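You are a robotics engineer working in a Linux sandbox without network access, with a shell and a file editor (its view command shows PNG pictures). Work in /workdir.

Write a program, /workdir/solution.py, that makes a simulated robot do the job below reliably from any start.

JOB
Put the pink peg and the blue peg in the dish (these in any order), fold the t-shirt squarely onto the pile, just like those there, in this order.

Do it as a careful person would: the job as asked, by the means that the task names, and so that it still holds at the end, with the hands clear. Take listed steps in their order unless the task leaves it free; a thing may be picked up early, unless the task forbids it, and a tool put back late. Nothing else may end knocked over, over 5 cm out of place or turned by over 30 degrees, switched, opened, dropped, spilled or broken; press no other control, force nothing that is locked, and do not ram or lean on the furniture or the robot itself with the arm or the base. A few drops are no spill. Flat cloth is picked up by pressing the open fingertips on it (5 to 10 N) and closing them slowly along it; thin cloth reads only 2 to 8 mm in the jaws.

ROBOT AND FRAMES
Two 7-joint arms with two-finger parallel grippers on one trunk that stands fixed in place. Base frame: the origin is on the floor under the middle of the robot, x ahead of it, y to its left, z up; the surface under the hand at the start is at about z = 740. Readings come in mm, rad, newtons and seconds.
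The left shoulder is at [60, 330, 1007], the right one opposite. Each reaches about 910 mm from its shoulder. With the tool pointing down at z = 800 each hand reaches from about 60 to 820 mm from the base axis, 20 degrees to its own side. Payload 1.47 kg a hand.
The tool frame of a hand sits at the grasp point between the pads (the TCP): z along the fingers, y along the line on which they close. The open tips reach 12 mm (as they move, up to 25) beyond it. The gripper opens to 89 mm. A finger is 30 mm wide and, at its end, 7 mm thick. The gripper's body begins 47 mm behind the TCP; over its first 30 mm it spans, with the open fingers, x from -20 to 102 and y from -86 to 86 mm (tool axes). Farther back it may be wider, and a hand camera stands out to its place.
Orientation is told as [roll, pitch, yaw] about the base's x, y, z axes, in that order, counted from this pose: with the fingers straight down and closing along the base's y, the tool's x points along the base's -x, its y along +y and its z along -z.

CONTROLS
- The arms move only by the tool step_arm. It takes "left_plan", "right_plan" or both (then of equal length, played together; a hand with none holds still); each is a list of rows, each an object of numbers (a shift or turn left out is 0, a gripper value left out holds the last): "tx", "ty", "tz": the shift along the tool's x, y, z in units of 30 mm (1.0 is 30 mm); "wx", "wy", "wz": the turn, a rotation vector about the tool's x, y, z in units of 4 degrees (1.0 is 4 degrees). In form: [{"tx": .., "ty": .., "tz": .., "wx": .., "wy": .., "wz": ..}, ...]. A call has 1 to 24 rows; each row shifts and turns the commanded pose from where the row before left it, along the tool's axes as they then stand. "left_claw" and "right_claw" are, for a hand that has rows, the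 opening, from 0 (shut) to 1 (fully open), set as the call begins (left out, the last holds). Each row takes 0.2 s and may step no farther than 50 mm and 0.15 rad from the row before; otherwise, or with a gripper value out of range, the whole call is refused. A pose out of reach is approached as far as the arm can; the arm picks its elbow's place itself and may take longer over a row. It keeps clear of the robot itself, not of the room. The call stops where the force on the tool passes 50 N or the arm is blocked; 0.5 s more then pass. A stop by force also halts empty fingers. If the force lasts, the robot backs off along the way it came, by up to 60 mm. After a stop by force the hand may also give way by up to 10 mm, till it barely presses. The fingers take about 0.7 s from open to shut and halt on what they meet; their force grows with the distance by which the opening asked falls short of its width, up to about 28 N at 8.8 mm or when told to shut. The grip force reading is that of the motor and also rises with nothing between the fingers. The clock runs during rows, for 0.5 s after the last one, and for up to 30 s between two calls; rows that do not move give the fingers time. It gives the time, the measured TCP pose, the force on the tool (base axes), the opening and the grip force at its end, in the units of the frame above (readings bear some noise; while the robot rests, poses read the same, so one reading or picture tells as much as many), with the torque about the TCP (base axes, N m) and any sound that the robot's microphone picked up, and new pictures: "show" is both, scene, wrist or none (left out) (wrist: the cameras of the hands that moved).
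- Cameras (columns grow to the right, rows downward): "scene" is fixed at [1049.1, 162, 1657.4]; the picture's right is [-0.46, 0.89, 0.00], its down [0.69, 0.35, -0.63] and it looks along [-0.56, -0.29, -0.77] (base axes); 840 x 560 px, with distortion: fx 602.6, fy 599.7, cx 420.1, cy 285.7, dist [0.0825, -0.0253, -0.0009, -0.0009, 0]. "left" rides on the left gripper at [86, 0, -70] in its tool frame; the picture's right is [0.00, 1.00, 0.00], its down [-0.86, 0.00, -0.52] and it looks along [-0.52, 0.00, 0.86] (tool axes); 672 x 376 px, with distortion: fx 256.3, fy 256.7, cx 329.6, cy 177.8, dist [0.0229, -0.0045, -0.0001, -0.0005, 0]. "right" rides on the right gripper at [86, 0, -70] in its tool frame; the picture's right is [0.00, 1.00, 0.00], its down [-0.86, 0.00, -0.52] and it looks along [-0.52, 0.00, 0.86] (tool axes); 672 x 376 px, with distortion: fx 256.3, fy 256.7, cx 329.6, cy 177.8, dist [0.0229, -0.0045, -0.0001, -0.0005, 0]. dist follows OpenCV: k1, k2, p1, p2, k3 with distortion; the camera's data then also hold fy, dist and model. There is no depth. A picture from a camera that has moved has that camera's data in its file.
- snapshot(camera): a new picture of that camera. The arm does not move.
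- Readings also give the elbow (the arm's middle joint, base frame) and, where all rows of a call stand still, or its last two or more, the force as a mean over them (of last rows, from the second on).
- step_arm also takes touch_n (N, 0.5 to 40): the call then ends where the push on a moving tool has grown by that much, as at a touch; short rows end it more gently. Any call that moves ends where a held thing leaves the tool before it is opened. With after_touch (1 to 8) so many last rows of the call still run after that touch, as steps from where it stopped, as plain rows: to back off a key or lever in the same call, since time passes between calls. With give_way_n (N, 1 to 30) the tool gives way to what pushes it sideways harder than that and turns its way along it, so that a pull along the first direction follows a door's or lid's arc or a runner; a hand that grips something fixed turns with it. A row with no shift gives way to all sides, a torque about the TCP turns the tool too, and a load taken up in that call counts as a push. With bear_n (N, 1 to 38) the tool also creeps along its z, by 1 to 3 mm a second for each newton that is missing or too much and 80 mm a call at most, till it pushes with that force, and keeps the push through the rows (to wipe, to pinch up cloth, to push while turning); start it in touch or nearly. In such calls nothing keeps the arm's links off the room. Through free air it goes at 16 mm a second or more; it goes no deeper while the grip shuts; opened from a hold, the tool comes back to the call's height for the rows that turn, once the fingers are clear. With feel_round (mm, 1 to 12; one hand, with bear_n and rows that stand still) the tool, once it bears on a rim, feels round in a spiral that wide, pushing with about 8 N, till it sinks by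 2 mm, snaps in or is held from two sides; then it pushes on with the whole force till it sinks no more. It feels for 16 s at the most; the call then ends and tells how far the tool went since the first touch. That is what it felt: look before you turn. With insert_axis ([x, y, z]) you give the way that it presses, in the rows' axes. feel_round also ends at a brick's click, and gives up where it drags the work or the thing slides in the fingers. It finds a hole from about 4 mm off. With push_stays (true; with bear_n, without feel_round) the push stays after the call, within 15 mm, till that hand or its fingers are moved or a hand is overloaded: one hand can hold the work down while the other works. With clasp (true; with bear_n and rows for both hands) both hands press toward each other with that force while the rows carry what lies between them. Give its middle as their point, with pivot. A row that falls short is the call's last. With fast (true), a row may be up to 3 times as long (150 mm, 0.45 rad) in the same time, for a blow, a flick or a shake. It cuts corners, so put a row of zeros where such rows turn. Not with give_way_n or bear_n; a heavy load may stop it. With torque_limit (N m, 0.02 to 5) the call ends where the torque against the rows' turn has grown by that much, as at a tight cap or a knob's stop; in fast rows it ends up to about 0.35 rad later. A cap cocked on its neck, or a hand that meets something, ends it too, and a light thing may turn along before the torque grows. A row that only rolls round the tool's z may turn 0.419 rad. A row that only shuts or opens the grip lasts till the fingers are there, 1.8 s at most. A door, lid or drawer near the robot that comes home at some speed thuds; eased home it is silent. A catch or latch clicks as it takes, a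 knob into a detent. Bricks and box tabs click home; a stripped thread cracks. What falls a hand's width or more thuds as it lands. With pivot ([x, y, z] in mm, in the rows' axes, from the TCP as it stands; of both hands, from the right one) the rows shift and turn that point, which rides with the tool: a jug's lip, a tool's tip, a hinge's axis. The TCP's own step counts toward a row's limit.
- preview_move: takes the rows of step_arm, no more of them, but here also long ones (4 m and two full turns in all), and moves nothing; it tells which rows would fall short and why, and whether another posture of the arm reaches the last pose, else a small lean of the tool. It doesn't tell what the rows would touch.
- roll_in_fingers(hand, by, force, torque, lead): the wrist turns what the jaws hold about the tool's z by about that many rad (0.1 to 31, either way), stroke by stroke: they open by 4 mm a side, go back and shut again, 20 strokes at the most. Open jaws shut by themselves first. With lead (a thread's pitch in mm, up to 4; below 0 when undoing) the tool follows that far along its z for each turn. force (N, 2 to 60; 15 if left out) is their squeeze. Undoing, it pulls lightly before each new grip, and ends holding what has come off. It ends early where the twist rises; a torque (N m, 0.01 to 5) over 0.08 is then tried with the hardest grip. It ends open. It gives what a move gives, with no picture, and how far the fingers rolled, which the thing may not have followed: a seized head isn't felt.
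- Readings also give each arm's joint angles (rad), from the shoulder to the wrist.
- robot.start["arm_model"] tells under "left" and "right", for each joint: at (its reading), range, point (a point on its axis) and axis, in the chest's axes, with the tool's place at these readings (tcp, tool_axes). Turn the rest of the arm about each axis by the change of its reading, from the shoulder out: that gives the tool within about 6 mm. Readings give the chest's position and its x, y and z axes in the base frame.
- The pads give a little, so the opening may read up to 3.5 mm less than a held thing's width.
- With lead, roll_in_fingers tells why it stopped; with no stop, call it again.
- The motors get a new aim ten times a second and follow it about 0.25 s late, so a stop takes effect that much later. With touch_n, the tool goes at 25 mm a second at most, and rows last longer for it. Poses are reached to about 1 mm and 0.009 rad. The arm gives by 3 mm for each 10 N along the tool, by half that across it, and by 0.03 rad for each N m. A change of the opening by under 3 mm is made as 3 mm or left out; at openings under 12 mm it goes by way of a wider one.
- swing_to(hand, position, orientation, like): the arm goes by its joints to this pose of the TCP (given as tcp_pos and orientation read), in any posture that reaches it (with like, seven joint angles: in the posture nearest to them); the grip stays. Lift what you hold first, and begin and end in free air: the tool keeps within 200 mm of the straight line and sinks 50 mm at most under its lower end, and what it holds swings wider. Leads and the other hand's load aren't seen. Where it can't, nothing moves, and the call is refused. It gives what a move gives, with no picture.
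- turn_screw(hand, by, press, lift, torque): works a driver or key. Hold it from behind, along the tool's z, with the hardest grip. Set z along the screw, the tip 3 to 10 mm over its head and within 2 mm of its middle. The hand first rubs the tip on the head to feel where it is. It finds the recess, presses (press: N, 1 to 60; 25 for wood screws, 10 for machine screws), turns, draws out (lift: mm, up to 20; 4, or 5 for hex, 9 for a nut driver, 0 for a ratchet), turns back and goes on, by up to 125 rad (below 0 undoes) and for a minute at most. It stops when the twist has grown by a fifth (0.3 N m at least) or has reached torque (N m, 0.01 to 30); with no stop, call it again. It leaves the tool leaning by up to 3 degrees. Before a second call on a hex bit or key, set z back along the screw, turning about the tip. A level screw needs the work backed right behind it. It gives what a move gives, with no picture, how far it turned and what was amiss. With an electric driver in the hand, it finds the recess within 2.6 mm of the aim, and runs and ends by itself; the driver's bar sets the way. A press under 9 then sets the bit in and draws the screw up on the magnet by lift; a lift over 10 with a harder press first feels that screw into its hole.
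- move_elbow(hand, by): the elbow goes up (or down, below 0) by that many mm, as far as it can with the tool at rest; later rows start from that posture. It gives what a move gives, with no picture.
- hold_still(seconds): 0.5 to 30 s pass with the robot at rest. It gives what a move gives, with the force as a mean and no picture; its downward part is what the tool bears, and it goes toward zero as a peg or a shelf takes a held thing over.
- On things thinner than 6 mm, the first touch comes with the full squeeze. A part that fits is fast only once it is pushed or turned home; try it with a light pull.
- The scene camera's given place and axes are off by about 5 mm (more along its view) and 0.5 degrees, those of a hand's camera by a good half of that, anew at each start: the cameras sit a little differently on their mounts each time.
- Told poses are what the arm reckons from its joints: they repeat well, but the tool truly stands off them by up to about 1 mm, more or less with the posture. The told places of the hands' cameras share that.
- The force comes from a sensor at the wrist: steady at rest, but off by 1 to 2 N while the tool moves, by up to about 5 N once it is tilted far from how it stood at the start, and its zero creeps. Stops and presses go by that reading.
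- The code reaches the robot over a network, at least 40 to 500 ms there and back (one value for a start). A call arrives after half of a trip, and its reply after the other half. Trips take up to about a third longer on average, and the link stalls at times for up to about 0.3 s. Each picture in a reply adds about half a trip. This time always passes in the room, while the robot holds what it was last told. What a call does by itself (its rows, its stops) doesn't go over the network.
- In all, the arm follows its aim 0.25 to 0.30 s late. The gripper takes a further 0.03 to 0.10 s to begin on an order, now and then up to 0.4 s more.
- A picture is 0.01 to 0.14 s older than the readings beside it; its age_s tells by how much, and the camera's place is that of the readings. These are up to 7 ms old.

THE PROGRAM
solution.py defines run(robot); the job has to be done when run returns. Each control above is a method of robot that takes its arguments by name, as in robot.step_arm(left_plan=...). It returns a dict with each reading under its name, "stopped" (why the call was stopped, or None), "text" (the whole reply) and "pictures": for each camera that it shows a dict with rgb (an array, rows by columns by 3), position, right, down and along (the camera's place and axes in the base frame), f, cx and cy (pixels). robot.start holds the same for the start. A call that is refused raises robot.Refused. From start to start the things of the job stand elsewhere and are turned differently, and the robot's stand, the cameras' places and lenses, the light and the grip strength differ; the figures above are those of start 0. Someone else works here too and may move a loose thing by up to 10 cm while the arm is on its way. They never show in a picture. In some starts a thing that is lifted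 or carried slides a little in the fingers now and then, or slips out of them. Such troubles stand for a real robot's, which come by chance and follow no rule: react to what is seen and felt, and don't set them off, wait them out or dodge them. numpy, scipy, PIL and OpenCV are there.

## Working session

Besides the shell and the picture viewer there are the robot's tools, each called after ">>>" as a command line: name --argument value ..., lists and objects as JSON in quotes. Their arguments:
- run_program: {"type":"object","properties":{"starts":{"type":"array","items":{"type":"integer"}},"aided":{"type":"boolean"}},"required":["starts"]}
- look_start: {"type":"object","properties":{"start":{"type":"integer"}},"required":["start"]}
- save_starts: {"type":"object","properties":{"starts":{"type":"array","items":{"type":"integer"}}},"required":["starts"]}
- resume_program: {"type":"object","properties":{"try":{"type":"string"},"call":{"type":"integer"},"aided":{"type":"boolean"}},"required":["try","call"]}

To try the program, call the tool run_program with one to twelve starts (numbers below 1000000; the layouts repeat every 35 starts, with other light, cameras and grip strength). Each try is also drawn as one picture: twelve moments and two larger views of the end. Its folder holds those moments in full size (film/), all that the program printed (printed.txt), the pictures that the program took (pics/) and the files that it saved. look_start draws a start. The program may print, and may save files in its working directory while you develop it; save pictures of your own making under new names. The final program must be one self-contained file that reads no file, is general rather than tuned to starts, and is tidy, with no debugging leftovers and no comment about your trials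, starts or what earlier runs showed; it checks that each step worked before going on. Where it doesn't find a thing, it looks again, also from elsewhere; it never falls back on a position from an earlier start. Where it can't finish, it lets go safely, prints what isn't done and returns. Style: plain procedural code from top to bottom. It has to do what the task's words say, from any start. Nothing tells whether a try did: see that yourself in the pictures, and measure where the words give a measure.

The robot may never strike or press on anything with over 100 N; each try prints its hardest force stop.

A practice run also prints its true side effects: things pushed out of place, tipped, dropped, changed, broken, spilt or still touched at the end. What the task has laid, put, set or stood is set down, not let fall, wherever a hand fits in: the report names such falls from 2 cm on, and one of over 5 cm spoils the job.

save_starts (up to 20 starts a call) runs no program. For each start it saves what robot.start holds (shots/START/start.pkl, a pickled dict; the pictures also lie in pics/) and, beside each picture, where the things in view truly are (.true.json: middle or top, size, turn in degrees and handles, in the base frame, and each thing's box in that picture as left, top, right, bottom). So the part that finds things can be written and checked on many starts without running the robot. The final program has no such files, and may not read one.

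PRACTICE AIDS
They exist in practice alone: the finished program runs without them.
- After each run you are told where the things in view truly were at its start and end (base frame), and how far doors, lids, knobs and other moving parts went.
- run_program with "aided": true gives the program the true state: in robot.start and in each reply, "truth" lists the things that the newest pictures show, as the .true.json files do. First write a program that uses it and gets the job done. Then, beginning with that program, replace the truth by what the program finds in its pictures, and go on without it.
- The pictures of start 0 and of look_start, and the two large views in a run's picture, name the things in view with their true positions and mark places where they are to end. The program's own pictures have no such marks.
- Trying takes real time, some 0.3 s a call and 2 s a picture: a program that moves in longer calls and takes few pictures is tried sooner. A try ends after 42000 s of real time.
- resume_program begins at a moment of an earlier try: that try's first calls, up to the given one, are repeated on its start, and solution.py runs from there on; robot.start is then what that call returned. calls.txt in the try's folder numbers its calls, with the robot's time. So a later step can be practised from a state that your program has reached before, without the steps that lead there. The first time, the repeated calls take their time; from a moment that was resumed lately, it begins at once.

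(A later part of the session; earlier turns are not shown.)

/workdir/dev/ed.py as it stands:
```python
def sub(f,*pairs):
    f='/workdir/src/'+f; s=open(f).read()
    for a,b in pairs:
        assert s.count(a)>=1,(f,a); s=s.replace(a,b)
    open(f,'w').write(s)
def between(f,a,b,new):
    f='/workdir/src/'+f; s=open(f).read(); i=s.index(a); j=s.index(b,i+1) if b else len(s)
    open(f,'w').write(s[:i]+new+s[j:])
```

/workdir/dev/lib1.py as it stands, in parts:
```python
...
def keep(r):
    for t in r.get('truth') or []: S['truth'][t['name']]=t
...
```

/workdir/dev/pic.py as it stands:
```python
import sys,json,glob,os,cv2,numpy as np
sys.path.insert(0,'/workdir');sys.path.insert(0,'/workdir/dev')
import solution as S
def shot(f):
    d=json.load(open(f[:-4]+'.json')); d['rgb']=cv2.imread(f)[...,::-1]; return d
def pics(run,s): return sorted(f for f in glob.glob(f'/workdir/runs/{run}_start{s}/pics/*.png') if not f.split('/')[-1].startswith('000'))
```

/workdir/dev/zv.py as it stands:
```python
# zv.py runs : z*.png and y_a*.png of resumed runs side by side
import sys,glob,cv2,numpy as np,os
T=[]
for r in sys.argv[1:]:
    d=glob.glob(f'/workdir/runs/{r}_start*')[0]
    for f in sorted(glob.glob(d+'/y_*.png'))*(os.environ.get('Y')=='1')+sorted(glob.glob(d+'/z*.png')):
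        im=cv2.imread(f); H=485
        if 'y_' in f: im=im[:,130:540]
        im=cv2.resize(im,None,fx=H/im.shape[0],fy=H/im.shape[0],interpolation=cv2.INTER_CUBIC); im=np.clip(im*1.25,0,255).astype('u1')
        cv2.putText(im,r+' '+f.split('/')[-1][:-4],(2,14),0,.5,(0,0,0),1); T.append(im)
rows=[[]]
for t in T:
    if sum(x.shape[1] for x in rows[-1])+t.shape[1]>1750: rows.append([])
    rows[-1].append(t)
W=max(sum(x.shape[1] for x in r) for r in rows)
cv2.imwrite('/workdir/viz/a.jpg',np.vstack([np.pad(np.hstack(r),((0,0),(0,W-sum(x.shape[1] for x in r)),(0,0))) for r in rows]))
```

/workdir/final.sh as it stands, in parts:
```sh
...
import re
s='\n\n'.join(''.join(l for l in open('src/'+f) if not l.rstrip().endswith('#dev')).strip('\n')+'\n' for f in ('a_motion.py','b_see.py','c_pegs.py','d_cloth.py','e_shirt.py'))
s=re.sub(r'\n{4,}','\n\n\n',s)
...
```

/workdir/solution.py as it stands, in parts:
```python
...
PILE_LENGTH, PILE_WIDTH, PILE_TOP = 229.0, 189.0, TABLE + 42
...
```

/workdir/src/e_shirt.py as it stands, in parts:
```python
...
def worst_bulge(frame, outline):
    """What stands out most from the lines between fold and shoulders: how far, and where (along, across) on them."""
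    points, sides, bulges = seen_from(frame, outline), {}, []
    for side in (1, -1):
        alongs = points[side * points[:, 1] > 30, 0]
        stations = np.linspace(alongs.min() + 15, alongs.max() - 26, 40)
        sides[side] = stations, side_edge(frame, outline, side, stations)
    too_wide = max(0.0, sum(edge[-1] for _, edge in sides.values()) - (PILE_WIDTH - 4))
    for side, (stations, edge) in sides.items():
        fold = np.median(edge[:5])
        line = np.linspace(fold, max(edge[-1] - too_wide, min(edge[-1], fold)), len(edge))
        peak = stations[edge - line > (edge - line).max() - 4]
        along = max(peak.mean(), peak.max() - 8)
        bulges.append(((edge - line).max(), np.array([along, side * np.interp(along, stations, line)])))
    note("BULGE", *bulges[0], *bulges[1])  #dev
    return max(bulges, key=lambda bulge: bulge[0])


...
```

>>> resume_program --try "091_start1424" --call 187

```text
start 1424: the program ran to its end; ended at 343 s after 7 calls; force stops 0; side effects: none; picture: runs/094_start1424/film.png
truly, at the start (base frame, mm): pink peg middle [267.0, 218.0, 754.0], turned -89.0 degrees; line dish top [457.0, 294.0, 744.0], turned 96.0 degrees; blue peg middle [337.0, 219.0, 754.0], turned -89.0 degrees; red t-shirt middle [687.0, -444.0, 772.0], its own corners (two of the hem, then the upper outer ends) [[608.0, -452.0, 741.0], [680.0, -441.0, 741.0], [740.0, -541.0, 741.0], [629.0, -369.0, 741.0]], the middle of its top edge [771.0, -464.0, 745.0], 21% lying open; folded yellow t-shirt middle [364.0, -353.0, 771.0], turned -80.0 degrees; folded blue t-shirt middle [375.0, -341.0, 750.0], turned -83.0 degrees; wooden mat middle [302.0, 219.0, 743.0], turned -89.0 degrees; dish middle [457.0, 294.0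, 760.0], turned 96.0 degrees
truly, at the end (base frame, mm): pink peg middle [444.0, 291.0, 752.0], turned -84.0 degrees; line dish top [459.0, 294.0, 744.0], turned 96.0 degrees; blue peg middle [473.0, 294.0, 752.0], turned -83.0 degrees; red t-shirt middle [362.0, -352.0, 795.0], its own corners (two of the hem, then the upper outer ends) [[431.0, -305.0, 786.0], [457.0, -420.0, 801.0], [427.0, -359.0, 789.0], [353.0, -343.0, 800.0]], the middle of its top edge [480.0, -323.0, 780.0], 29% lying open; folded yellow t-shirt middle [363.0, -352.0, 771.0], turned -80.0 degrees; folded blue t-shirt middle [375.0, -341.0, 750.0], turned -83.0 degrees
```

```bash
cd /workdir && ls runs | tail -3 && rm -f viz/a.jpg && python dev/zv.py 092 093 094; cat runs/09[234]_start1424/log.txt | grep -v "swin\|snap" | cut -c1-200
```

```text
092_start1424
093_start1424
094_start1424
VARIANT route="[(a,116,30),(a,108,2),(a,62,2)]",slant=35
BULGE 10.6 [77.5, 89.6] 25.9 [44.8, -87.9]
#2 step t=329.9 real=4 r [435, -468, 867, 12, -7, 34] F[0.1, -0.2, 0.0] w0.0  
#3 step t=335.0 real=71 r [426, -414, 805, 12, -7, 34] F[0.6, -1.0, 1.1] w0.0  
#4 step t=337.1 real=24 r [434, -459, 934, 12, -7, 34] F[0.3, 0.0, -0.2] w0.0  
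#6 step t=341.0 real=3 r [301, -350, 1140, 0, 31, 0] F[-0.1, 0.0, 0.0] w88.8  
BULGE 12.4 [50.3, 126.6] 20.2 [40.3, -53.5]
VARIANT route="[(a,out,-12),(a,rim+8,-12),(a,rim+2,0),(a,line-22,0)]",slant=35
BULGE 9.1 [72.7, 91.7] 25.9 [44.8, -87.9]
#2 step t=330.2 real=5 r [443, -500, 824, 12, -7, 34] F[0.1, 0.0, 0.0] w0.0  
#3 step t=335.9 real=86 r [426, -419, 802, 11, -7, 34] F[0.7, -1.3, 0.3] w0.0  
#4 step t=338.0 real=46 r [434, -462, 932, 11, -7, 34] F[0.1, 0.0, 0.1] w0.0  
#6 step t=341.9 real=5 r [300, -350, 1140, 0, 31, 0] F[0.0, -0.3, 0.1] w88.8  
BULGE 11.3 [49.5, 115.9] 21.5 [43.3, -64.3]
VARIANT route="[(a,out,-12),(a,rim+8,-12),(a,rim+2,4),(a,line-10,12),(a,line-35,16)]",slant=45
BULGE 9.1 [72.7, 91.7] 25.9 [44.8, -87.9]
#2 step t=330.3 real=8 r [443, -502, 822, 12, -9, 44] F[0.0, -0.1, 0.0] w0.0  
#3 step t=336.8 real=117 r [424, -409, 816, 12, -9, 44] F[0.0, -0.3, -0.2] w0.0  
#4 step t=338.9 real=48 r [432, -452, 946, 12, -9, 44] F[0.1, -0.2, -0.3] w0.0  
#6 step t=342.9 real=4 r [301, -350, 1140, 0, 31, 0] F[0.0, 0.0, 0.1] w88.8  
BULGE 11.1 [71.6, 91.7] 21.2 [49.3, -83.7]
```

View /workdir/viz/a.jpg

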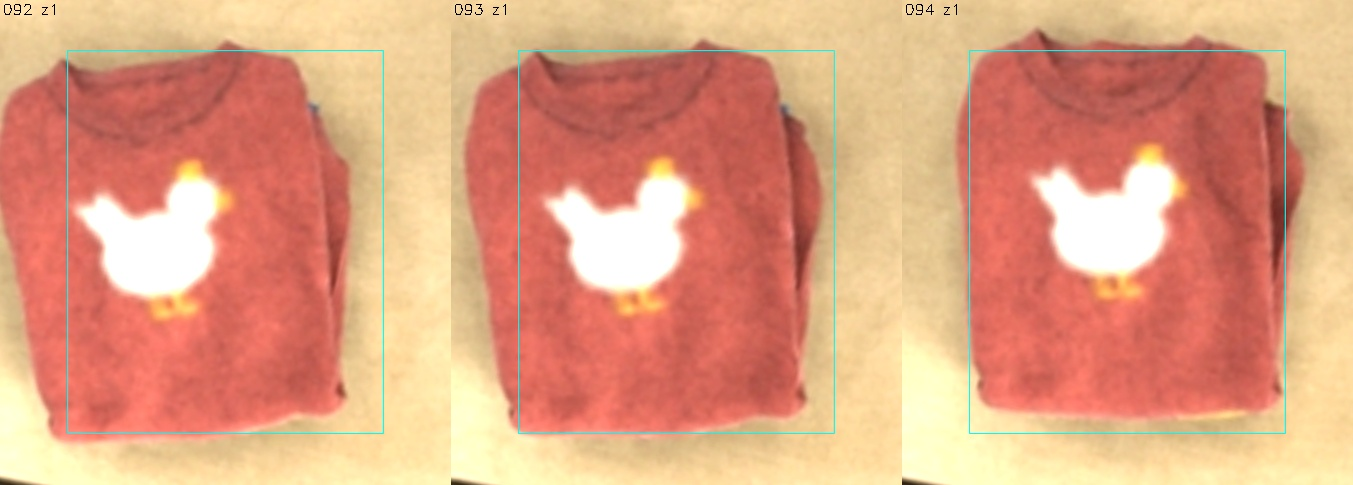

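```bash
cd /workdir && ls -la /tmp/ds.pkl; PYTHONPATH=dev python - <<'E'
from ed import *
sub('e_shirt.py',('- (PILE_WIDTH - 4))','- PILE_WIDTH)'),
('''    """What stands out most from the lines between fold and shoulders: how far, and where (along, across) on them."""
''','''    """What stands out most from the lines between fold and shoulders: how far, and where (along, across) on them.

    The shoulders are no wider than the pile; any more there is a corner of the hem.
    """
'''))
E
./final.sh; grep -n "dev\b\|note(\|dump(" solution.py; awk 'length>120' solution.py; sed -n '/^def worst_bulge/,/^def slide_back/p' solution.py; nproc; uptime
```

```text
1124 solution.py
def worst_bulge(frame, outline):
    """What stands out most from the lines between fold and shoulders: how far, and where (along, across) on them.

    The shoulders are no wider than the pile; any more there is a corner of the hem.
    """
    points, sides, bulges = seen_from(frame, outline), {}, []
    for side in (1, -1):
        alongs = points[side * points[:, 1] > 30, 0]
        stations = np.linspace(alongs.min() + 15, alongs.max() - 26, 40)
        sides[side] = stations, side_edge(frame, outline, side, stations)
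    too_wide = max(0.0, sum(edge[-1] for _, edge in sides.values()) - PILE_WIDTH)
    for side, (stations, edge) in sides.items():
        fold = np.median(edge[:5])
        line = np.linspace(fold, max(edge[-1] - too_wide, min(edge[-1], fold)), len(edge))
        peak = stations[edge - line > (edge - line).max() - 4]
        along = max(peak.mean(), peak.max() - 8)
        bulges.append(((edge - line).max(), np.array([along, side * np.interp(along, stations, line)])))
    return max(bulges, key=lambda bulge: bulge[0])


def tuck_in(frame, place, bulge):
    """Scoops up what hangs over the pile's rim beside that place and pushes it in under the chest."""
    side, line, rim = np.sign(place[1]), abs(place[1]), max(PILE_WIDTH / 2, abs(place[1]))
    route = [[*place_in(frame, place[0], side * across), PILE_TOP + up]
             for across, up in ((max(line + bulge, rim) + 35, -12), (rim + 8, -12), (rim + 2, 6), (line - 12, 6))]
    push(nearer_hand(place_in(frame, place[0], side * (line + 130))), route, frame[1], 25, 0)


def tidy_packet(frame):
    """Tucks in what sticks out at the packet's sides, each place once. True if it then lies squarely on the pile."""
    tucked = []
    while True:
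        packet = see_packet(frame)
        if packet is None:
            return False
        points = seen_from(frame, packet["outline"])
        misfit = np.abs(np.array([-points.min(axis=0), points.max(axis=0)]) - [PILE_LENGTH / 2, PILE_WIDTH / 2]).max()
        if misfit > 45:
            return False
        bulge, place = worst_bulge(frame, packet["outline"])
        if bulge < 13 or len(tucked) == 4 or any(length(place - earlier) < 20 for earlier in tucked):
            return bulge < 15 and misfit < 25
        tucked.append(place)
        tuck_in(frame, place, bulge)


def slide_back(frame, home):
2
 15:07:01 up  1:37,  0 users,  load average: 0.04, 0.03, 0.00ls: cannot access '/tmp/ds.pkl': No such file or directory
```

>>> run_program --starts '[1470,1473,1476,1480,1483,1489,1490,1493,1494,1496,1501,1503]'

```text
start 1470: the program ran to its end; ended at 354 s after 189 calls; force stops 0; side effects: none; picture: runs/095_start1470/film.png
truly, at the start (base frame, mm): pink peg middle [292.0, 283.0, 754.0], turned -133.0 degrees; line dish top [521.0, 309.0, 744.0], turned -58.0 degrees; blue peg middle [343.0, 236.0, 754.0], turned -133.0 degrees; red t-shirt middle [714.0, -459.0, 772.0], its own corners (two of the hem, then the upper outer ends) [[644.0, -495.0, 741.0], [706.0, -458.0, 741.0], [799.0, -529.0, 741.0], [633.0, -411.0, 741.0]], the middle of its top edge [800.0, -446.0, 745.0], 21% lying open; folded yellow t-shirt middle [353.0, -369.0, 771.0], turned -82.0 degrees; folded blue t-shirt middle [364.0, -359.0, 750.0], turned -85.0 degrees; dish middle [521.0, 309.0, 760.0], turned -58.0 degrees; wooden mat middle [318.0, 259.0, 743.0], turned -133.0 degrees
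truly, at the end (base frame, mm): pink peg middle [509.0, 298.0, 752.0], turned 122.0 degrees; line dish top [520.0, 308.0, 744.0], turned -58.0 degrees; blue peg middle [533.0, 313.0, 752.0], turned 120.0 degrees; red t-shirt middle [333.0, -378.0, 799.0], its own corners (two of the hem, then the upper outer ends) [[391.0, -336.0, 796.0], [411.0, -405.0, 791.0], [361.0, -432.0, 790.0], [319.0, -380.0, 797.0]], the middle of its top edge [448.0, -352.0, 786.0], 26% lying open; folded yellow t-shirt middle [353.0, -369.0, 771.0], turned -82.0 degrees; folded blue t-shirt middle [364.0, -359.0, 750.0], turned -85.0 degrees

start 1473: the program ran to its end; ended at 322 s after 185 calls; force stops 0; side effects: none; picture: runs/095_start1473/film.png
truly, at the start (base frame, mm): pink peg middle [293.0, 204.0, 754.0], turned -101.0 degrees; line dish top [533.0, 175.0, 744.0], turned -61.0 degrees; blue peg middle [362.0, 191.0, 754.0], turned -101.0 degrees; red t-shirt middle [682.0, -564.0, 772.0], its own corners (two of the hem, then the upper outer ends) [[611.0, -598.0, 741.0], [675.0, -563.0, 741.0], [765.0, -637.0, 741.0], [602.0, -514.0, 741.0]], the middle of its top edge [768.0, -553.0, 745.0], 20% lying open; folded yellow t-shirt middle [384.0, -492.0, 771.0], turned -95.0 degrees; folded blue t-shirt middle [393.0, -494.0, 750.0], turned -98.0 degrees; wooden mat middle [327.0, 197.0, 743.0], turned -101.0 degrees; dish middle [533.0, 175.0, 760.0], turned -61.0 degrees
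truly, at the end (base frame, mm): pink peg middle [515.0, 165.0, 752.0], turned -61.0 degrees; line dish top [531.0, 174.0, 744.0], turned -61.0 degrees; blue peg middle [542.0, 178.0, 752.0], turned -61.0 degrees; red t-shirt middle [380.0, -491.0, 797.0], its own corners (two of the hem, then the upper outer ends) [[446.0, -468.0, 786.0], [465.0, -545.0, 786.0], [399.0, -552.0, 795.0], [391.0, -488.0, 786.0]], the middle of its top edge [498.0, -490.0, 782.0], 27% lying open; folded yellow t-shirt middle [383.0, -492.0, 771.0], turned -95.0 degrees; folded blue t-shirt middle [393.0, -494.0, 750.0], turned -98.0 degrees

start 1476: the program ran to its end; ended at 334 s after 195 calls; force stops 0; side effects: none; picture: runs/095_start1476/film.png
truly, at the start (base frame, mm): pink peg middle [324.0, 598.0, 754.0], turned -108.0 degrees; line dish top [539.0, 518.0, 744.0], turned -101.0 degrees; blue peg middle [390.0, 576.0, 754.0], turned -108.0 degrees; red t-shirt middle [697.0, -201.0, 772.0], its own corners (two of the hem, then the upper outer ends) [[618.0, -194.0, 741.0], [691.0, -197.0, 741.0], [732.0, -306.0, 741.0], [655.0, -117.0, 741.0]], the middle of its top edge [777.0, -236.0, 745.0], 21% lying open; folded yellow t-shirt middle [396.0, -110.0, 771.0], turned -86.0 degrees; folded blue t-shirt middle [408.0, -103.0, 750.0], turned -89.0 degrees; dish middle [539.0, 518.0, 760.0], turned -101.0 degrees; wooden mat middle [357.0, 587.0, 743.0], turned -108.0 degrees
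truly, at the end (base frame, mm): pink peg middle [525.0, 522.0, 752.0], turned -101.0 degrees; line dish top [539.0, 518.0, 744.0], turned -101.0 degrees; blue peg middle [554.0, 516.0, 752.0], turned -102.0 degrees; red t-shirt middle [384.0, -107.0, 797.0], its own corners (two of the hem, then the upper outer ends) [[454.0, -45.0, 790.0], [447.0, -153.0, 791.0], [392.0, -137.0, 789.0], [392.0, -84.0, 804.0]], the middle of its top edge [512.0, -100.0, 781.0], 28% lying open; wooden mat middle [357.0, 587.0, 743.0], turned -108.0 degrees; dish middle [539.0, 518.0, 760.0], turned -101.0 degrees

start 1480: the program ran to its end; ended at 401 s after 186 calls; force stops 0; side effects: none; picture: runs/095_start1480/film.png
truly, at the start (base frame, mm): pink peg middle [299.0, 188.0, 754.0], turned -61.0 degrees; line dish top [531.0, 236.0, 744.0], turned -104.0 degrees; blue peg middle [360.0, 222.0, 754.0], turned -61.0 degrees; red t-shirt middle [706.0, -523.0, 772.0], its own corners (two of the hem, then the upper outer ends) [[628.0, -509.0, 741.0], [701.0, -518.0, 741.0], [731.0, -631.0, 741.0], [672.0, -436.0, 741.0]], the middle of its top edge [782.0, -566.0, 745.0], 21% lying open; folded yellow t-shirt middle [387.0, -454.0, 771.0], turned -108.0 degrees; folded blue t-shirt middle [396.0, -453.0, 750.0], turned -110.0 degrees; dish middle [531.0, 236.0, 760.0], turned -104.0 degrees; wooden mat middle [329.0, 205.0, 743.0], turned -61.0 degrees
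truly, at the end (base frame, mm): pink peg middle [516.0, 242.0, 752.0], turned 75.0 degrees; line dish top [531.0, 236.0, 744.0], turned -104.0 degrees; blue peg middle [545.0, 236.0, 752.0], turned 75.0 degrees; red t-shirt middle [388.0, -450.0, 797.0], its own corners (two of the hem, then the upper outer ends) [[478.0, -400.0, 783.0], [439.0, -505.0, 787.0], [406.0, -532.0, 791.0], [415.0, -482.0, 806.0]], the middle of its top edge [504.0, -480.0, 769.0], 29% lying open; folded yellow t-shirt middle [387.0, -454.0, 771.0], turned -108.0 degrees; folded blue t-shirt middle [396.0, -453.0, 750.0], turned -110.0 degrees

start 1483: the program ran to its end; ended at 315 s after 189 calls; force stops 0; side effects: none; picture: runs/095_start1483/film.png
truly, at the start (base frame, mm): pink peg middle [338.0, 221.0, 754.0], turned -9.0 degrees; line dish top [540.0, 284.0, 744.0], turned -118.0 degrees; blue peg middle [348.0, 290.0, 754.0], turned -9.0 degrees; red t-shirt middle [748.0, -454.0, 772.0], its own corners (two of the hem, then the upper outer ends) [[671.0, -434.0, 741.0], [743.0, -448.0, 741.0], [765.0, -563.0, 741.0], [719.0, -364.0, 741.0]], the middle of its top edge [821.0, -501.0, 745.0], 20% lying open; folded yellow t-shirt middle [417.0, -333.0, 771.0], turned -112.0 degrees; folded blue t-shirt middle [426.0, -329.0, 750.0], turned -114.0 degrees; wooden mat middle [343.0, 255.0, 743.0], turned -9.0 degrees; dish middle [540.0, 284.0, 760.0], turned -118.0 degrees
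truly, at the end (base frame, mm): pink peg middle [529.0, 292.0, 752.0], turned 61.0 degrees; line dish top [541.0, 283.0, 744.0], turned -119.0 degrees; blue peg middle [555.0, 278.0, 752.0], turned 61.0 degrees; red t-shirt middle [403.0, -323.0, 799.0], its own corners (two of the hem, then the upper outer ends) [[470.0, -327.0, 788.0], [459.0, -383.0, 790.0], [389.0, -392.0, 795.0], [402.0, -317.0, 801.0]], the middle of its top edge [502.0, -374.0, 783.0], 26% lying open; folded yellow t-shirt middle [417.0, -333.0, 771.0], turned -112.0 degrees; folded blue t-shirt middle [426.0, -329.0, 750.0], turned -114.0 degrees

start 1489: the program ran to its end; ended at 357 s after 206 calls; force stops 0; side effects: none; picture: runs/095_start1489/film.png
truly, at the start (base frame, mm): pink peg middle [332.0, 116.0, 754.0], turned -17.0 degrees; line dish top [557.0, 101.0, 744.0], turned -79.0 degrees; blue peg middle [353.0, 183.0, 754.0], turned -17.0 degrees; red t-shirt middle [711.0, -599.0, 772.0], its own corners (two of the hem, then the upper outer ends) [[634.0, -584.0, 741.0], [706.0, -594.0, 741.0], [735.0, -707.0, 741.0], [677.0, -511.0, 741.0]], the middle of its top edge [787.0, -642.0, 745.0], 21% lying open; folded yellow t-shirt middle [411.0, -578.0, 771.0], turned -71.0 degrees; dish middle [557.0, 101.0, 760.0], turned -79.0 degrees; folded blue t-shirt middle [420.0, -568.0, 750.0], turned -74.0 degrees; wooden mat middle [343.0, 149.0, 743.0], turned -17.0 degrees
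truly, at the end (base frame, mm): pink peg middle [538.0, 97.0, 752.0], turned -80.0 degrees; line dish top [555.0, 101.0, 744.0], turned -79.0 degrees; blue peg middle [566.0, 100.0, 752.0], turned -78.0 degrees; red t-shirt middle [407.0, -591.0, 797.0], its own corners (two of the hem, then the upper outer ends) [[461.0, -488.0, 784.0], [496.0, -613.0, 799.0], [461.0, -664.0, 794.0], [433.0, -596.0, 799.0]], the middle of its top edge [519.0, -547.0, 782.0], 28% lying open; folded yellow t-shirt middle [410.0, -584.0, 771.0], turned -70.0 degrees; folded blue t-shirt middle [419.0, -578.0, 750.0], turned -70.0 degrees

start 1490: the program ran to its end; ended at 401 s after 189 calls; force stops 0; side effects: none; picture: runs/095_start1490/film.png
truly, at the start (base frame, mm): pink peg middle [398.0, 335.0, 754.0], turned 83.0 degrees; line dish top [579.0, 305.0, 744.0], turned -94.0 degrees; blue peg middle [329.0, 344.0, 754.0], turned 83.0 degrees; red t-shirt middle [735.0, -440.0, 772.0], its own corners (two of the hem, then the upper outer ends) [[661.0, -469.0, 741.0], [728.0, -439.0, 741.0], [813.0, -518.0, 741.0], [659.0, -384.0, 741.0]], the middle of its top edge [822.0, -435.0, 745.0], 21% lying open; dish middle [579.0, 305.0, 760.0], turned -94.0 degrees; wooden mat middle [364.0, 340.0, 743.0], turned 83.0 degrees; folded yellow t-shirt middle [430.0, -371.0, 771.0], turned -117.0 degrees; folded blue t-shirt middle [439.0, -368.0, 750.0], turned -120.0 degrees
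truly, at the end (base frame, mm): pink peg middle [557.0, 310.0, 752.0], turned 86.0 degrees; line dish top [576.0, 306.0, 744.0], turned -94.0 degrees; blue peg middle [586.0, 306.0, 752.0], turned 86.0 degrees; red t-shirt middle [420.0, -361.0, 798.0], its own corners (two of the hem, then the upper outer ends) [[501.0, -366.0, 786.0], [469.0, -419.0, 790.0], [419.0, -386.0, 806.0], [441.0, -325.0, 799.0]], the middle of its top edge [527.0, -418.0, 783.0], 28% lying open; folded yellow t-shirt middle [430.0, -371.0, 771.0], turned -117.0 degrees; folded blue t-shirt middle [439.0, -368.0, 750.0], turned -120.0 degrees; wooden mat middle [364.0, 340.0, 743.0], turned 83.0 degrees

start 1493: the program ran to its end; ended at 349 s after 195 calls; force stops 0; side effects: none; picture: runs/095_start1493/film.png
truly, at the start (base frame, mm): pink peg middle [290.0, 409.0, 754.0], turned -162.0 degrees; line dish top [544.0, 271.0, 744.0], turned -106.0 degrees; blue peg middle [312.0, 343.0, 754.0], turned -162.0 degrees; red t-shirt middle [712.0, -413.0, 772.0], its own corners (two of the hem, then the upper outer ends) [[636.0, -390.0, 741.0], [707.0, -407.0, 741.0], [724.0, -523.0, 741.0], [688.0, -322.0, 741.0]], the middle of its top edge [783.0, -464.0, 745.0], 20% lying open; folded yellow t-shirt middle [353.0, -319.0, 771.0], turned -96.0 degrees; folded blue t-shirt middle [363.0, -322.0, 750.0], turned -99.0 degrees; dish middle [544.0, 271.0, 760.0], turned -106.0 degrees; wooden mat middle [301.0, 376.0, 743.0], turned -162.0 degrees
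truly, at the end (base frame, mm): pink peg middle [523.0, 280.0, 752.0], turned -107.0 degrees; line dish top [541.0, 272.0, 744.0], turned -107.0 degrees; blue peg middle [551.0, 270.0, 752.0], turned -107.0 degrees; red t-shirt middle [351.0, -310.0, 797.0], its own corners (two of the hem, then the upper outer ends) [[428.0, -233.0, 763.0], [416.0, -372.0, 791.0], [373.0, -375.0, 798.0], [382.0, -335.0, 798.0]], the middle of its top edge [470.0, -298.0, 783.0], 28% lying open; wooden mat middle [302.0, 376.0, 743.0], turned -162.0 degrees; folded yellow t-shirt middle [354.0, -320.0, 771.0], turned -96.0 degrees

start 1494: the program ran to its end; ended at 363 s after 210 calls; force stops 0; side effects: none; picture: runs/095_start1494/film.png
truly, at the start (base frame, mm): pink peg middle [267.0, 218.0, 754.0], turned -89.0 degrees; line dish top [457.0, 294.0, 744.0], turned 96.0 degrees; blue peg middle [337.0, 219.0, 754.0], turned -89.0 degrees; red t-shirt middle [687.0, -444.0, 772.0], its own corners (two of the hem, then the upper outer ends) [[608.0, -452.0, 741.0], [680.0, -441.0, 741.0], [740.0, -541.0, 741.0], [629.0, -369.0, 741.0]], the middle of its top edge [771.0, -464.0, 745.0], 21% lying open; folded yellow t-shirt middle [364.0, -353.0, 771.0], turned -80.0 degrees; folded blue t-shirt middle [375.0, -341.0, 750.0], turned -83.0 degrees; dish middle [457.0, 294.0, 760.0], turned 96.0 degrees; wooden mat middle [302.0, 219.0, 743.0], turned -89.0 degrees
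truly, at the end (base frame, mm): pink peg middle [446.0, 291.0, 752.0], turned -85.0 degrees; line dish top [461.0, 294.0, 744.0], turned 96.0 degrees; blue peg middle [478.0, 294.0, 752.0], turned -84.0 degrees; red t-shirt middle [352.0, -352.0, 798.0], its own corners (two of the hem, then the upper outer ends) [[429.0, -265.0, 791.0], [409.0, -420.0, 791.0], [365.0, -367.0, 812.0], [400.0, -381.0, 794.0]], the middle of its top edge [474.0, -336.0, 783.0], 29% lying open; folded yellow t-shirt middle [363.0, -351.0, 771.0], turned -80.0 degrees; folded blue t-shirt middle [375.0, -341.0, 750.0], turned -83.0 degrees

start 1496: the program ran to its end; ended at 330 s after 194 calls; force stops 0; side effects: none; picture: runs/095_start1496/film.png
truly, at the start (base frame, mm): pink peg middle [376.0, 519.0, 754.0], turned 36.0 degrees; line dish top [547.0, 572.0, 744.0], turned -76.0 degrees; blue peg middle [335.0, 576.0, 754.0], turned 36.0 degrees; red t-shirt middle [640.0, -160.0, 772.0], its own corners (two of the hem, then the upper outer ends) [[564.0, -182.0, 741.0], [632.0, -158.0, 741.0], [710.0, -246.0, 741.0], [569.0, -97.0, 741.0]], the middle of its top edge [727.0, -164.0, 745.0], 21% lying open; wooden mat middle [356.0, 547.0, 743.0], turned 36.0 degrees; dish middle [547.0, 572.0, 760.0], turned -76.0 degrees; folded yellow t-shirt middle [331.0, -110.0, 771.0], turned -82.0 degrees; folded blue t-shirt middle [342.0, -99.0, 750.0], turned -85.0 degrees
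truly, at the end (base frame, mm): pink peg middle [520.0, 566.0, 752.0], turned 105.0 degrees; line dish top [542.0, 570.0, 744.0], turned -76.0 degrees; blue peg middle [549.0, 575.0, 752.0], turned 105.0 degrees; red t-shirt middle [322.0, -123.0, 797.0], its own corners (two of the hem, then the upper outer ends) [[400.0, -63.0, 787.0], [407.0, -139.0, 788.0], [371.0, -174.0, 803.0], [319.0, -87.0, 795.0]], the middle of its top edge [439.0, -114.0, 783.0], 27% lying open; wooden mat middle [356.0, 548.0, 743.0], turned 36.0 degrees; dish middle [542.0, 570.0, 760.0], turned -76.0 degrees

start 1501: the program ran to its end; ended at 394 s after 220 calls; force stops 0; side effects: none; picture: runs/095_start1501/film.png
truly, at the start (base frame, mm): pink peg middle [295.0, 736.0, 754.0], turned -85.0 degrees; line dish top [521.0, 771.0, 744.0], turned -91.0 degrees; blue peg middle [365.0, 743.0, 754.0], turned -85.0 degrees; red t-shirt middle [666.0, 8.0, 772.0], its own corners (two of the hem, then the upper outer ends) [[590.0, 30.0, 741.0], [661.0, 13.0, 741.0], [679.0, -102.0, 741.0], [641.0, 99.0, 741.0]], the middle of its top edge [737.0, -42.0, 745.0], 21% lying open; folded yellow t-shirt middle [378.0, 53.0, 771.0], turned -114.0 degrees; folded blue t-shirt middle [387.0, 58.0, 750.0], turned -117.0 degrees; wooden mat middle [330.0, 740.0, 743.0], turned -85.0 degrees
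truly, at the end (base frame, mm): pink peg middle [508.0, 771.0, 752.0], turned -90.0 degrees; line dish top [523.0, 771.0, 744.0], turned -91.0 degrees; blue peg middle [538.0, 772.0, 752.0], turned -90.0 degrees; red t-shirt middle [371.0, 58.0, 796.0], its own corners (two of the hem, then the upper outer ends) [[443.0, 58.0, 793.0], [405.0, -41.0, 785.0], [407.0, 15.0, 793.0], [392.0, 93.0, 804.0]], the middle of its top edge [488.0, 9.0, 780.0], 30% lying open; wooden mat middle [331.0, 741.0, 743.0], turned -85.0 degrees; dish middle [523.0, 771.0, 760.0], turned -91.0 degrees
Not done with the t-shirt: laying it squarely on the pile failed.

start 1503: the program ran to its end; ended at 377 s after 206 calls; force stops 0; side effects: none; picture: runs/095_start1503/film.png
truly, at the start (base frame, mm): pink peg middle [279.0, 323.0, 754.0], turned -116.0 degrees; line dish top [490.0, 335.0, 744.0], turned -95.0 degrees; blue peg middle [342.0, 293.0, 754.0], turned -116.0 degrees; red t-shirt middle [730.0, -404.0, 772.0], its own corners (two of the hem, then the upper outer ends) [[654.0, -425.0, 741.0], [723.0, -402.0, 741.0], [799.0, -490.0, 741.0], [660.0, -340.0, 741.0]], the middle of its top edge [817.0, -408.0, 745.0], 20% lying open; dish middle [490.0, 335.0, 760.0], turned -95.0 degrees; folded yellow t-shirt middle [375.0, -276.0, 771.0], turned -110.0 degrees; wooden mat middle [311.0, 308.0, 743.0], turned -116.0 degrees; folded blue t-shirt middle [384.0, -272.0, 750.0], turned -113.0 degrees
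truly, at the end (base frame, mm): pink peg middle [472.0, 337.0, 752.0], turned -94.0 degrees; line dish top [490.0, 335.0, 744.0], turned -95.0 degrees; blue peg middle [503.0, 335.0, 752.0], turned -94.0 degrees; red t-shirt middle [375.0, -275.0, 797.0], its own corners (two of the hem, then the upper outer ends) [[460.0, -281.0, 790.0], [418.0, -371.0, 787.0], [373.0, -335.0, 805.0], [404.0, -249.0, 800.0]], the middle of its top edge [486.0, -316.0, 783.0], 27% lying open; dish middle [490.0, 335.0, 760.0], turned -95.0 degrees
```

```bash
cd /workdir && rm -f viz/a.jpg; python dev/meas.py 095 1470:353:-369:-82 1473:383:-492:-95 1476:396:-110:-86 1480:387:-454:-108 1483:417:-333:-112 1489:410:-584:-70 1490:430:-371:-117 1493:354:-320:-96 1494:363:-351:-80 1496:331:-110:-82 1501:378:53:-114 1503:375:-276:-110; ls viz; cat dev/meas.py
```

```text
1470 side 1 near -121 far 111 right -100 left 86  size 233x186  worst edge 7 bulge 8 L [79 76 77 78 81 81 84 85 81 70] R [100  95  96  93  91  92  91  89  84  79]
1473 side -1 near -105 far 123 right -95 left 93  size 228x188  worst edge 8 bulge 8 L [80 83 85 87 87 90 92 92 92 91] R [82 89 89 91 93 94 94 94 94 89]
1476 side -1 near -120 far 122 right -91 left 102  size 243x193  worst edge 8 bulge 12 L [ 90  93  94  94  97  99 102 101  99  98] R [79 83 86 89 91 84 84 83 80 79]
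1480 side 1 near -100 far 129 right -88 left 110  size 230x198  worst edge 15 bulge 10 L [ 89  93  98 102 104 106 109 110 108 104] R [48 88 85 87 87 85 85 84 80 76]
1483 side 1 near -116 far 108 right -81 left 102  size 224x184  worst edge 13 bulge 10 L [ 95  97  98  99  99 101 102 100  94  88] R [77 76 77 76 78 80 81 79 74 70]
1489 side 1 near -112 far 120 right -103 left 98  size 232x202  worst edge 8 bulge 12 L [78 77 78 79 81 83 91 95 98 88] R [102 100  99  98  97  97  97  95  93  87]
1490 side -1 near -119 far 115 right -84 left 104  size 234x188  worst edge 9 bulge 8 L [ 94  98  97  99 100 101 103 104 100  98] R [80 81 80 79 82 83 83 82 79 75]
1493 side 1 near -105 far 132 right -89 left 113  size 237x203  worst edge 19 bulge 11 L [ 86  90  97 101 105 109 113 111 107 109] R [80 82 84 84 84 84 89 83 71 77]
1494 side -1 near -118 far 121 right -99 left 97  size 240x197  worst edge 6 bulge 14 L [92 89 92 94 94 95 97 95 91 87] R [90 95 97 96 96 97 92 90 85 81]
1496 side 1 near -112 far 118 right -105 left 84  size 231x190  worst edge 11 bulge 8 L [81 83 82 82 81 82 83 84 82 77] R [101  98 101 102 103 103 104 104 101  98]
1501 side -1 near -109 far 124 right -108 left 93  size 233x202  worst edge 14 bulge 18 L [88 88 89 90 91 92 93 93 91 89] R [ 97 100 104 106 108 103 101  97  93  79]
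1503 side 1 near -103 far 121 right -93 left 92  size 225x186  worst edge 11 bulge 6 L [83 91 92 91 92 90 91 90 90 87] R [82 87 87 90 92 93 90 90 89 89]
a.jpg
b.jpg
dish31.jpg
end27.jpg
half.jpg
meas31.jpg
meas32.jpg
s0.jpg
s1.jpg
s2.jpg
side27.jpg
side31.jpg
# meas.py run start:x:y:yaw ... : the last top view of the packet, in the true pile's frame
import sys,re;sys.path.insert(0,'/workdir/dev')
from pic import *
def tints(sh):
    S.call=lambda *a,**k:{"pictures":{"c":sh}}
    return S.picture("c")
run=sys.argv[1]; tiles=[]
for a in sys.argv[2:]:
    s,x,y,yaw=map(int,a.split(':')); fr=(np.array([x,y],float),yaw+90)
    c=tints(shot(pics(run,s)[-1])); o=S.see_shirt(c,S.PILE_TOP+10)['outline']; pts=S.seen_from(fr,o)
    lo,hi=pts.min(0),pts.max(0); b=S.worst_bulge(fr,o)
    st=np.arange(-95,86,20)
    print(s,'side',int(np.sign(b[1][1])),'near %d far %d right %d left %d  size %dx%d  worst edge %d bulge %d'%(lo[0],hi[0],lo[1],hi[1],*(hi-lo),np.abs(np.array([-lo,hi])-[114.5,94.5]).max(),b[0]),'L',S.side_edge(fr,o,1,st).astype(int),'R',S.side_edge(fr,o,-1,st).astype(int))
    k=1.3; al,ac=np.meshgrid(np.arange(145,-145,-1/k),np.arange(135,-135,-1/k),indexing='ij')
    Pp=np.dstack([fr[0][0]+al*np.cos(np.radians(fr[1]))-ac*np.sin(np.radians(fr[1])),fr[0][1]+al*np.sin(np.radians(fr[1]))+ac*np.cos(np.radians(fr[1])),al*0+792])-c['position']
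    u,v,dd=(Pp@np.array(c[x]) for x in ('right','down','along')); u/=dd; v/=dd; r2=u*u+v*v; k1,k2=c['dist'][:2]; rad=1+r2*(k1+r2*k2)
    im=cv2.remap(np.ascontiguousarray(c['rgb']),(c['cx']+c['f']*u*rad).astype('f4'),(c['cy']+c['fy']*v*rad).astype('f4'),cv2.INTER_CUBIC)
    for g,col in((0,(0,255,255)),(25,(0,0,255))):
        cv2.rectangle(im,(int((135-94.5-g)*k),int((145-114.5-g)*k)),(int((135+94.5+g)*k),int((145+114.5+g)*k)),col,1)
    cv2.putText(im,str(s),(2,12),0,0.45,(0,0,0),1); tiles.append(im[...,::-1])
while len(tiles)%4: tiles.append(tiles[0]*0)
cv2.imwrite('/workdir/viz/a.jpg',np.vstack([np.hstack(tiles[i:i+4]) for i in range(0,len(tiles),4)]))
```

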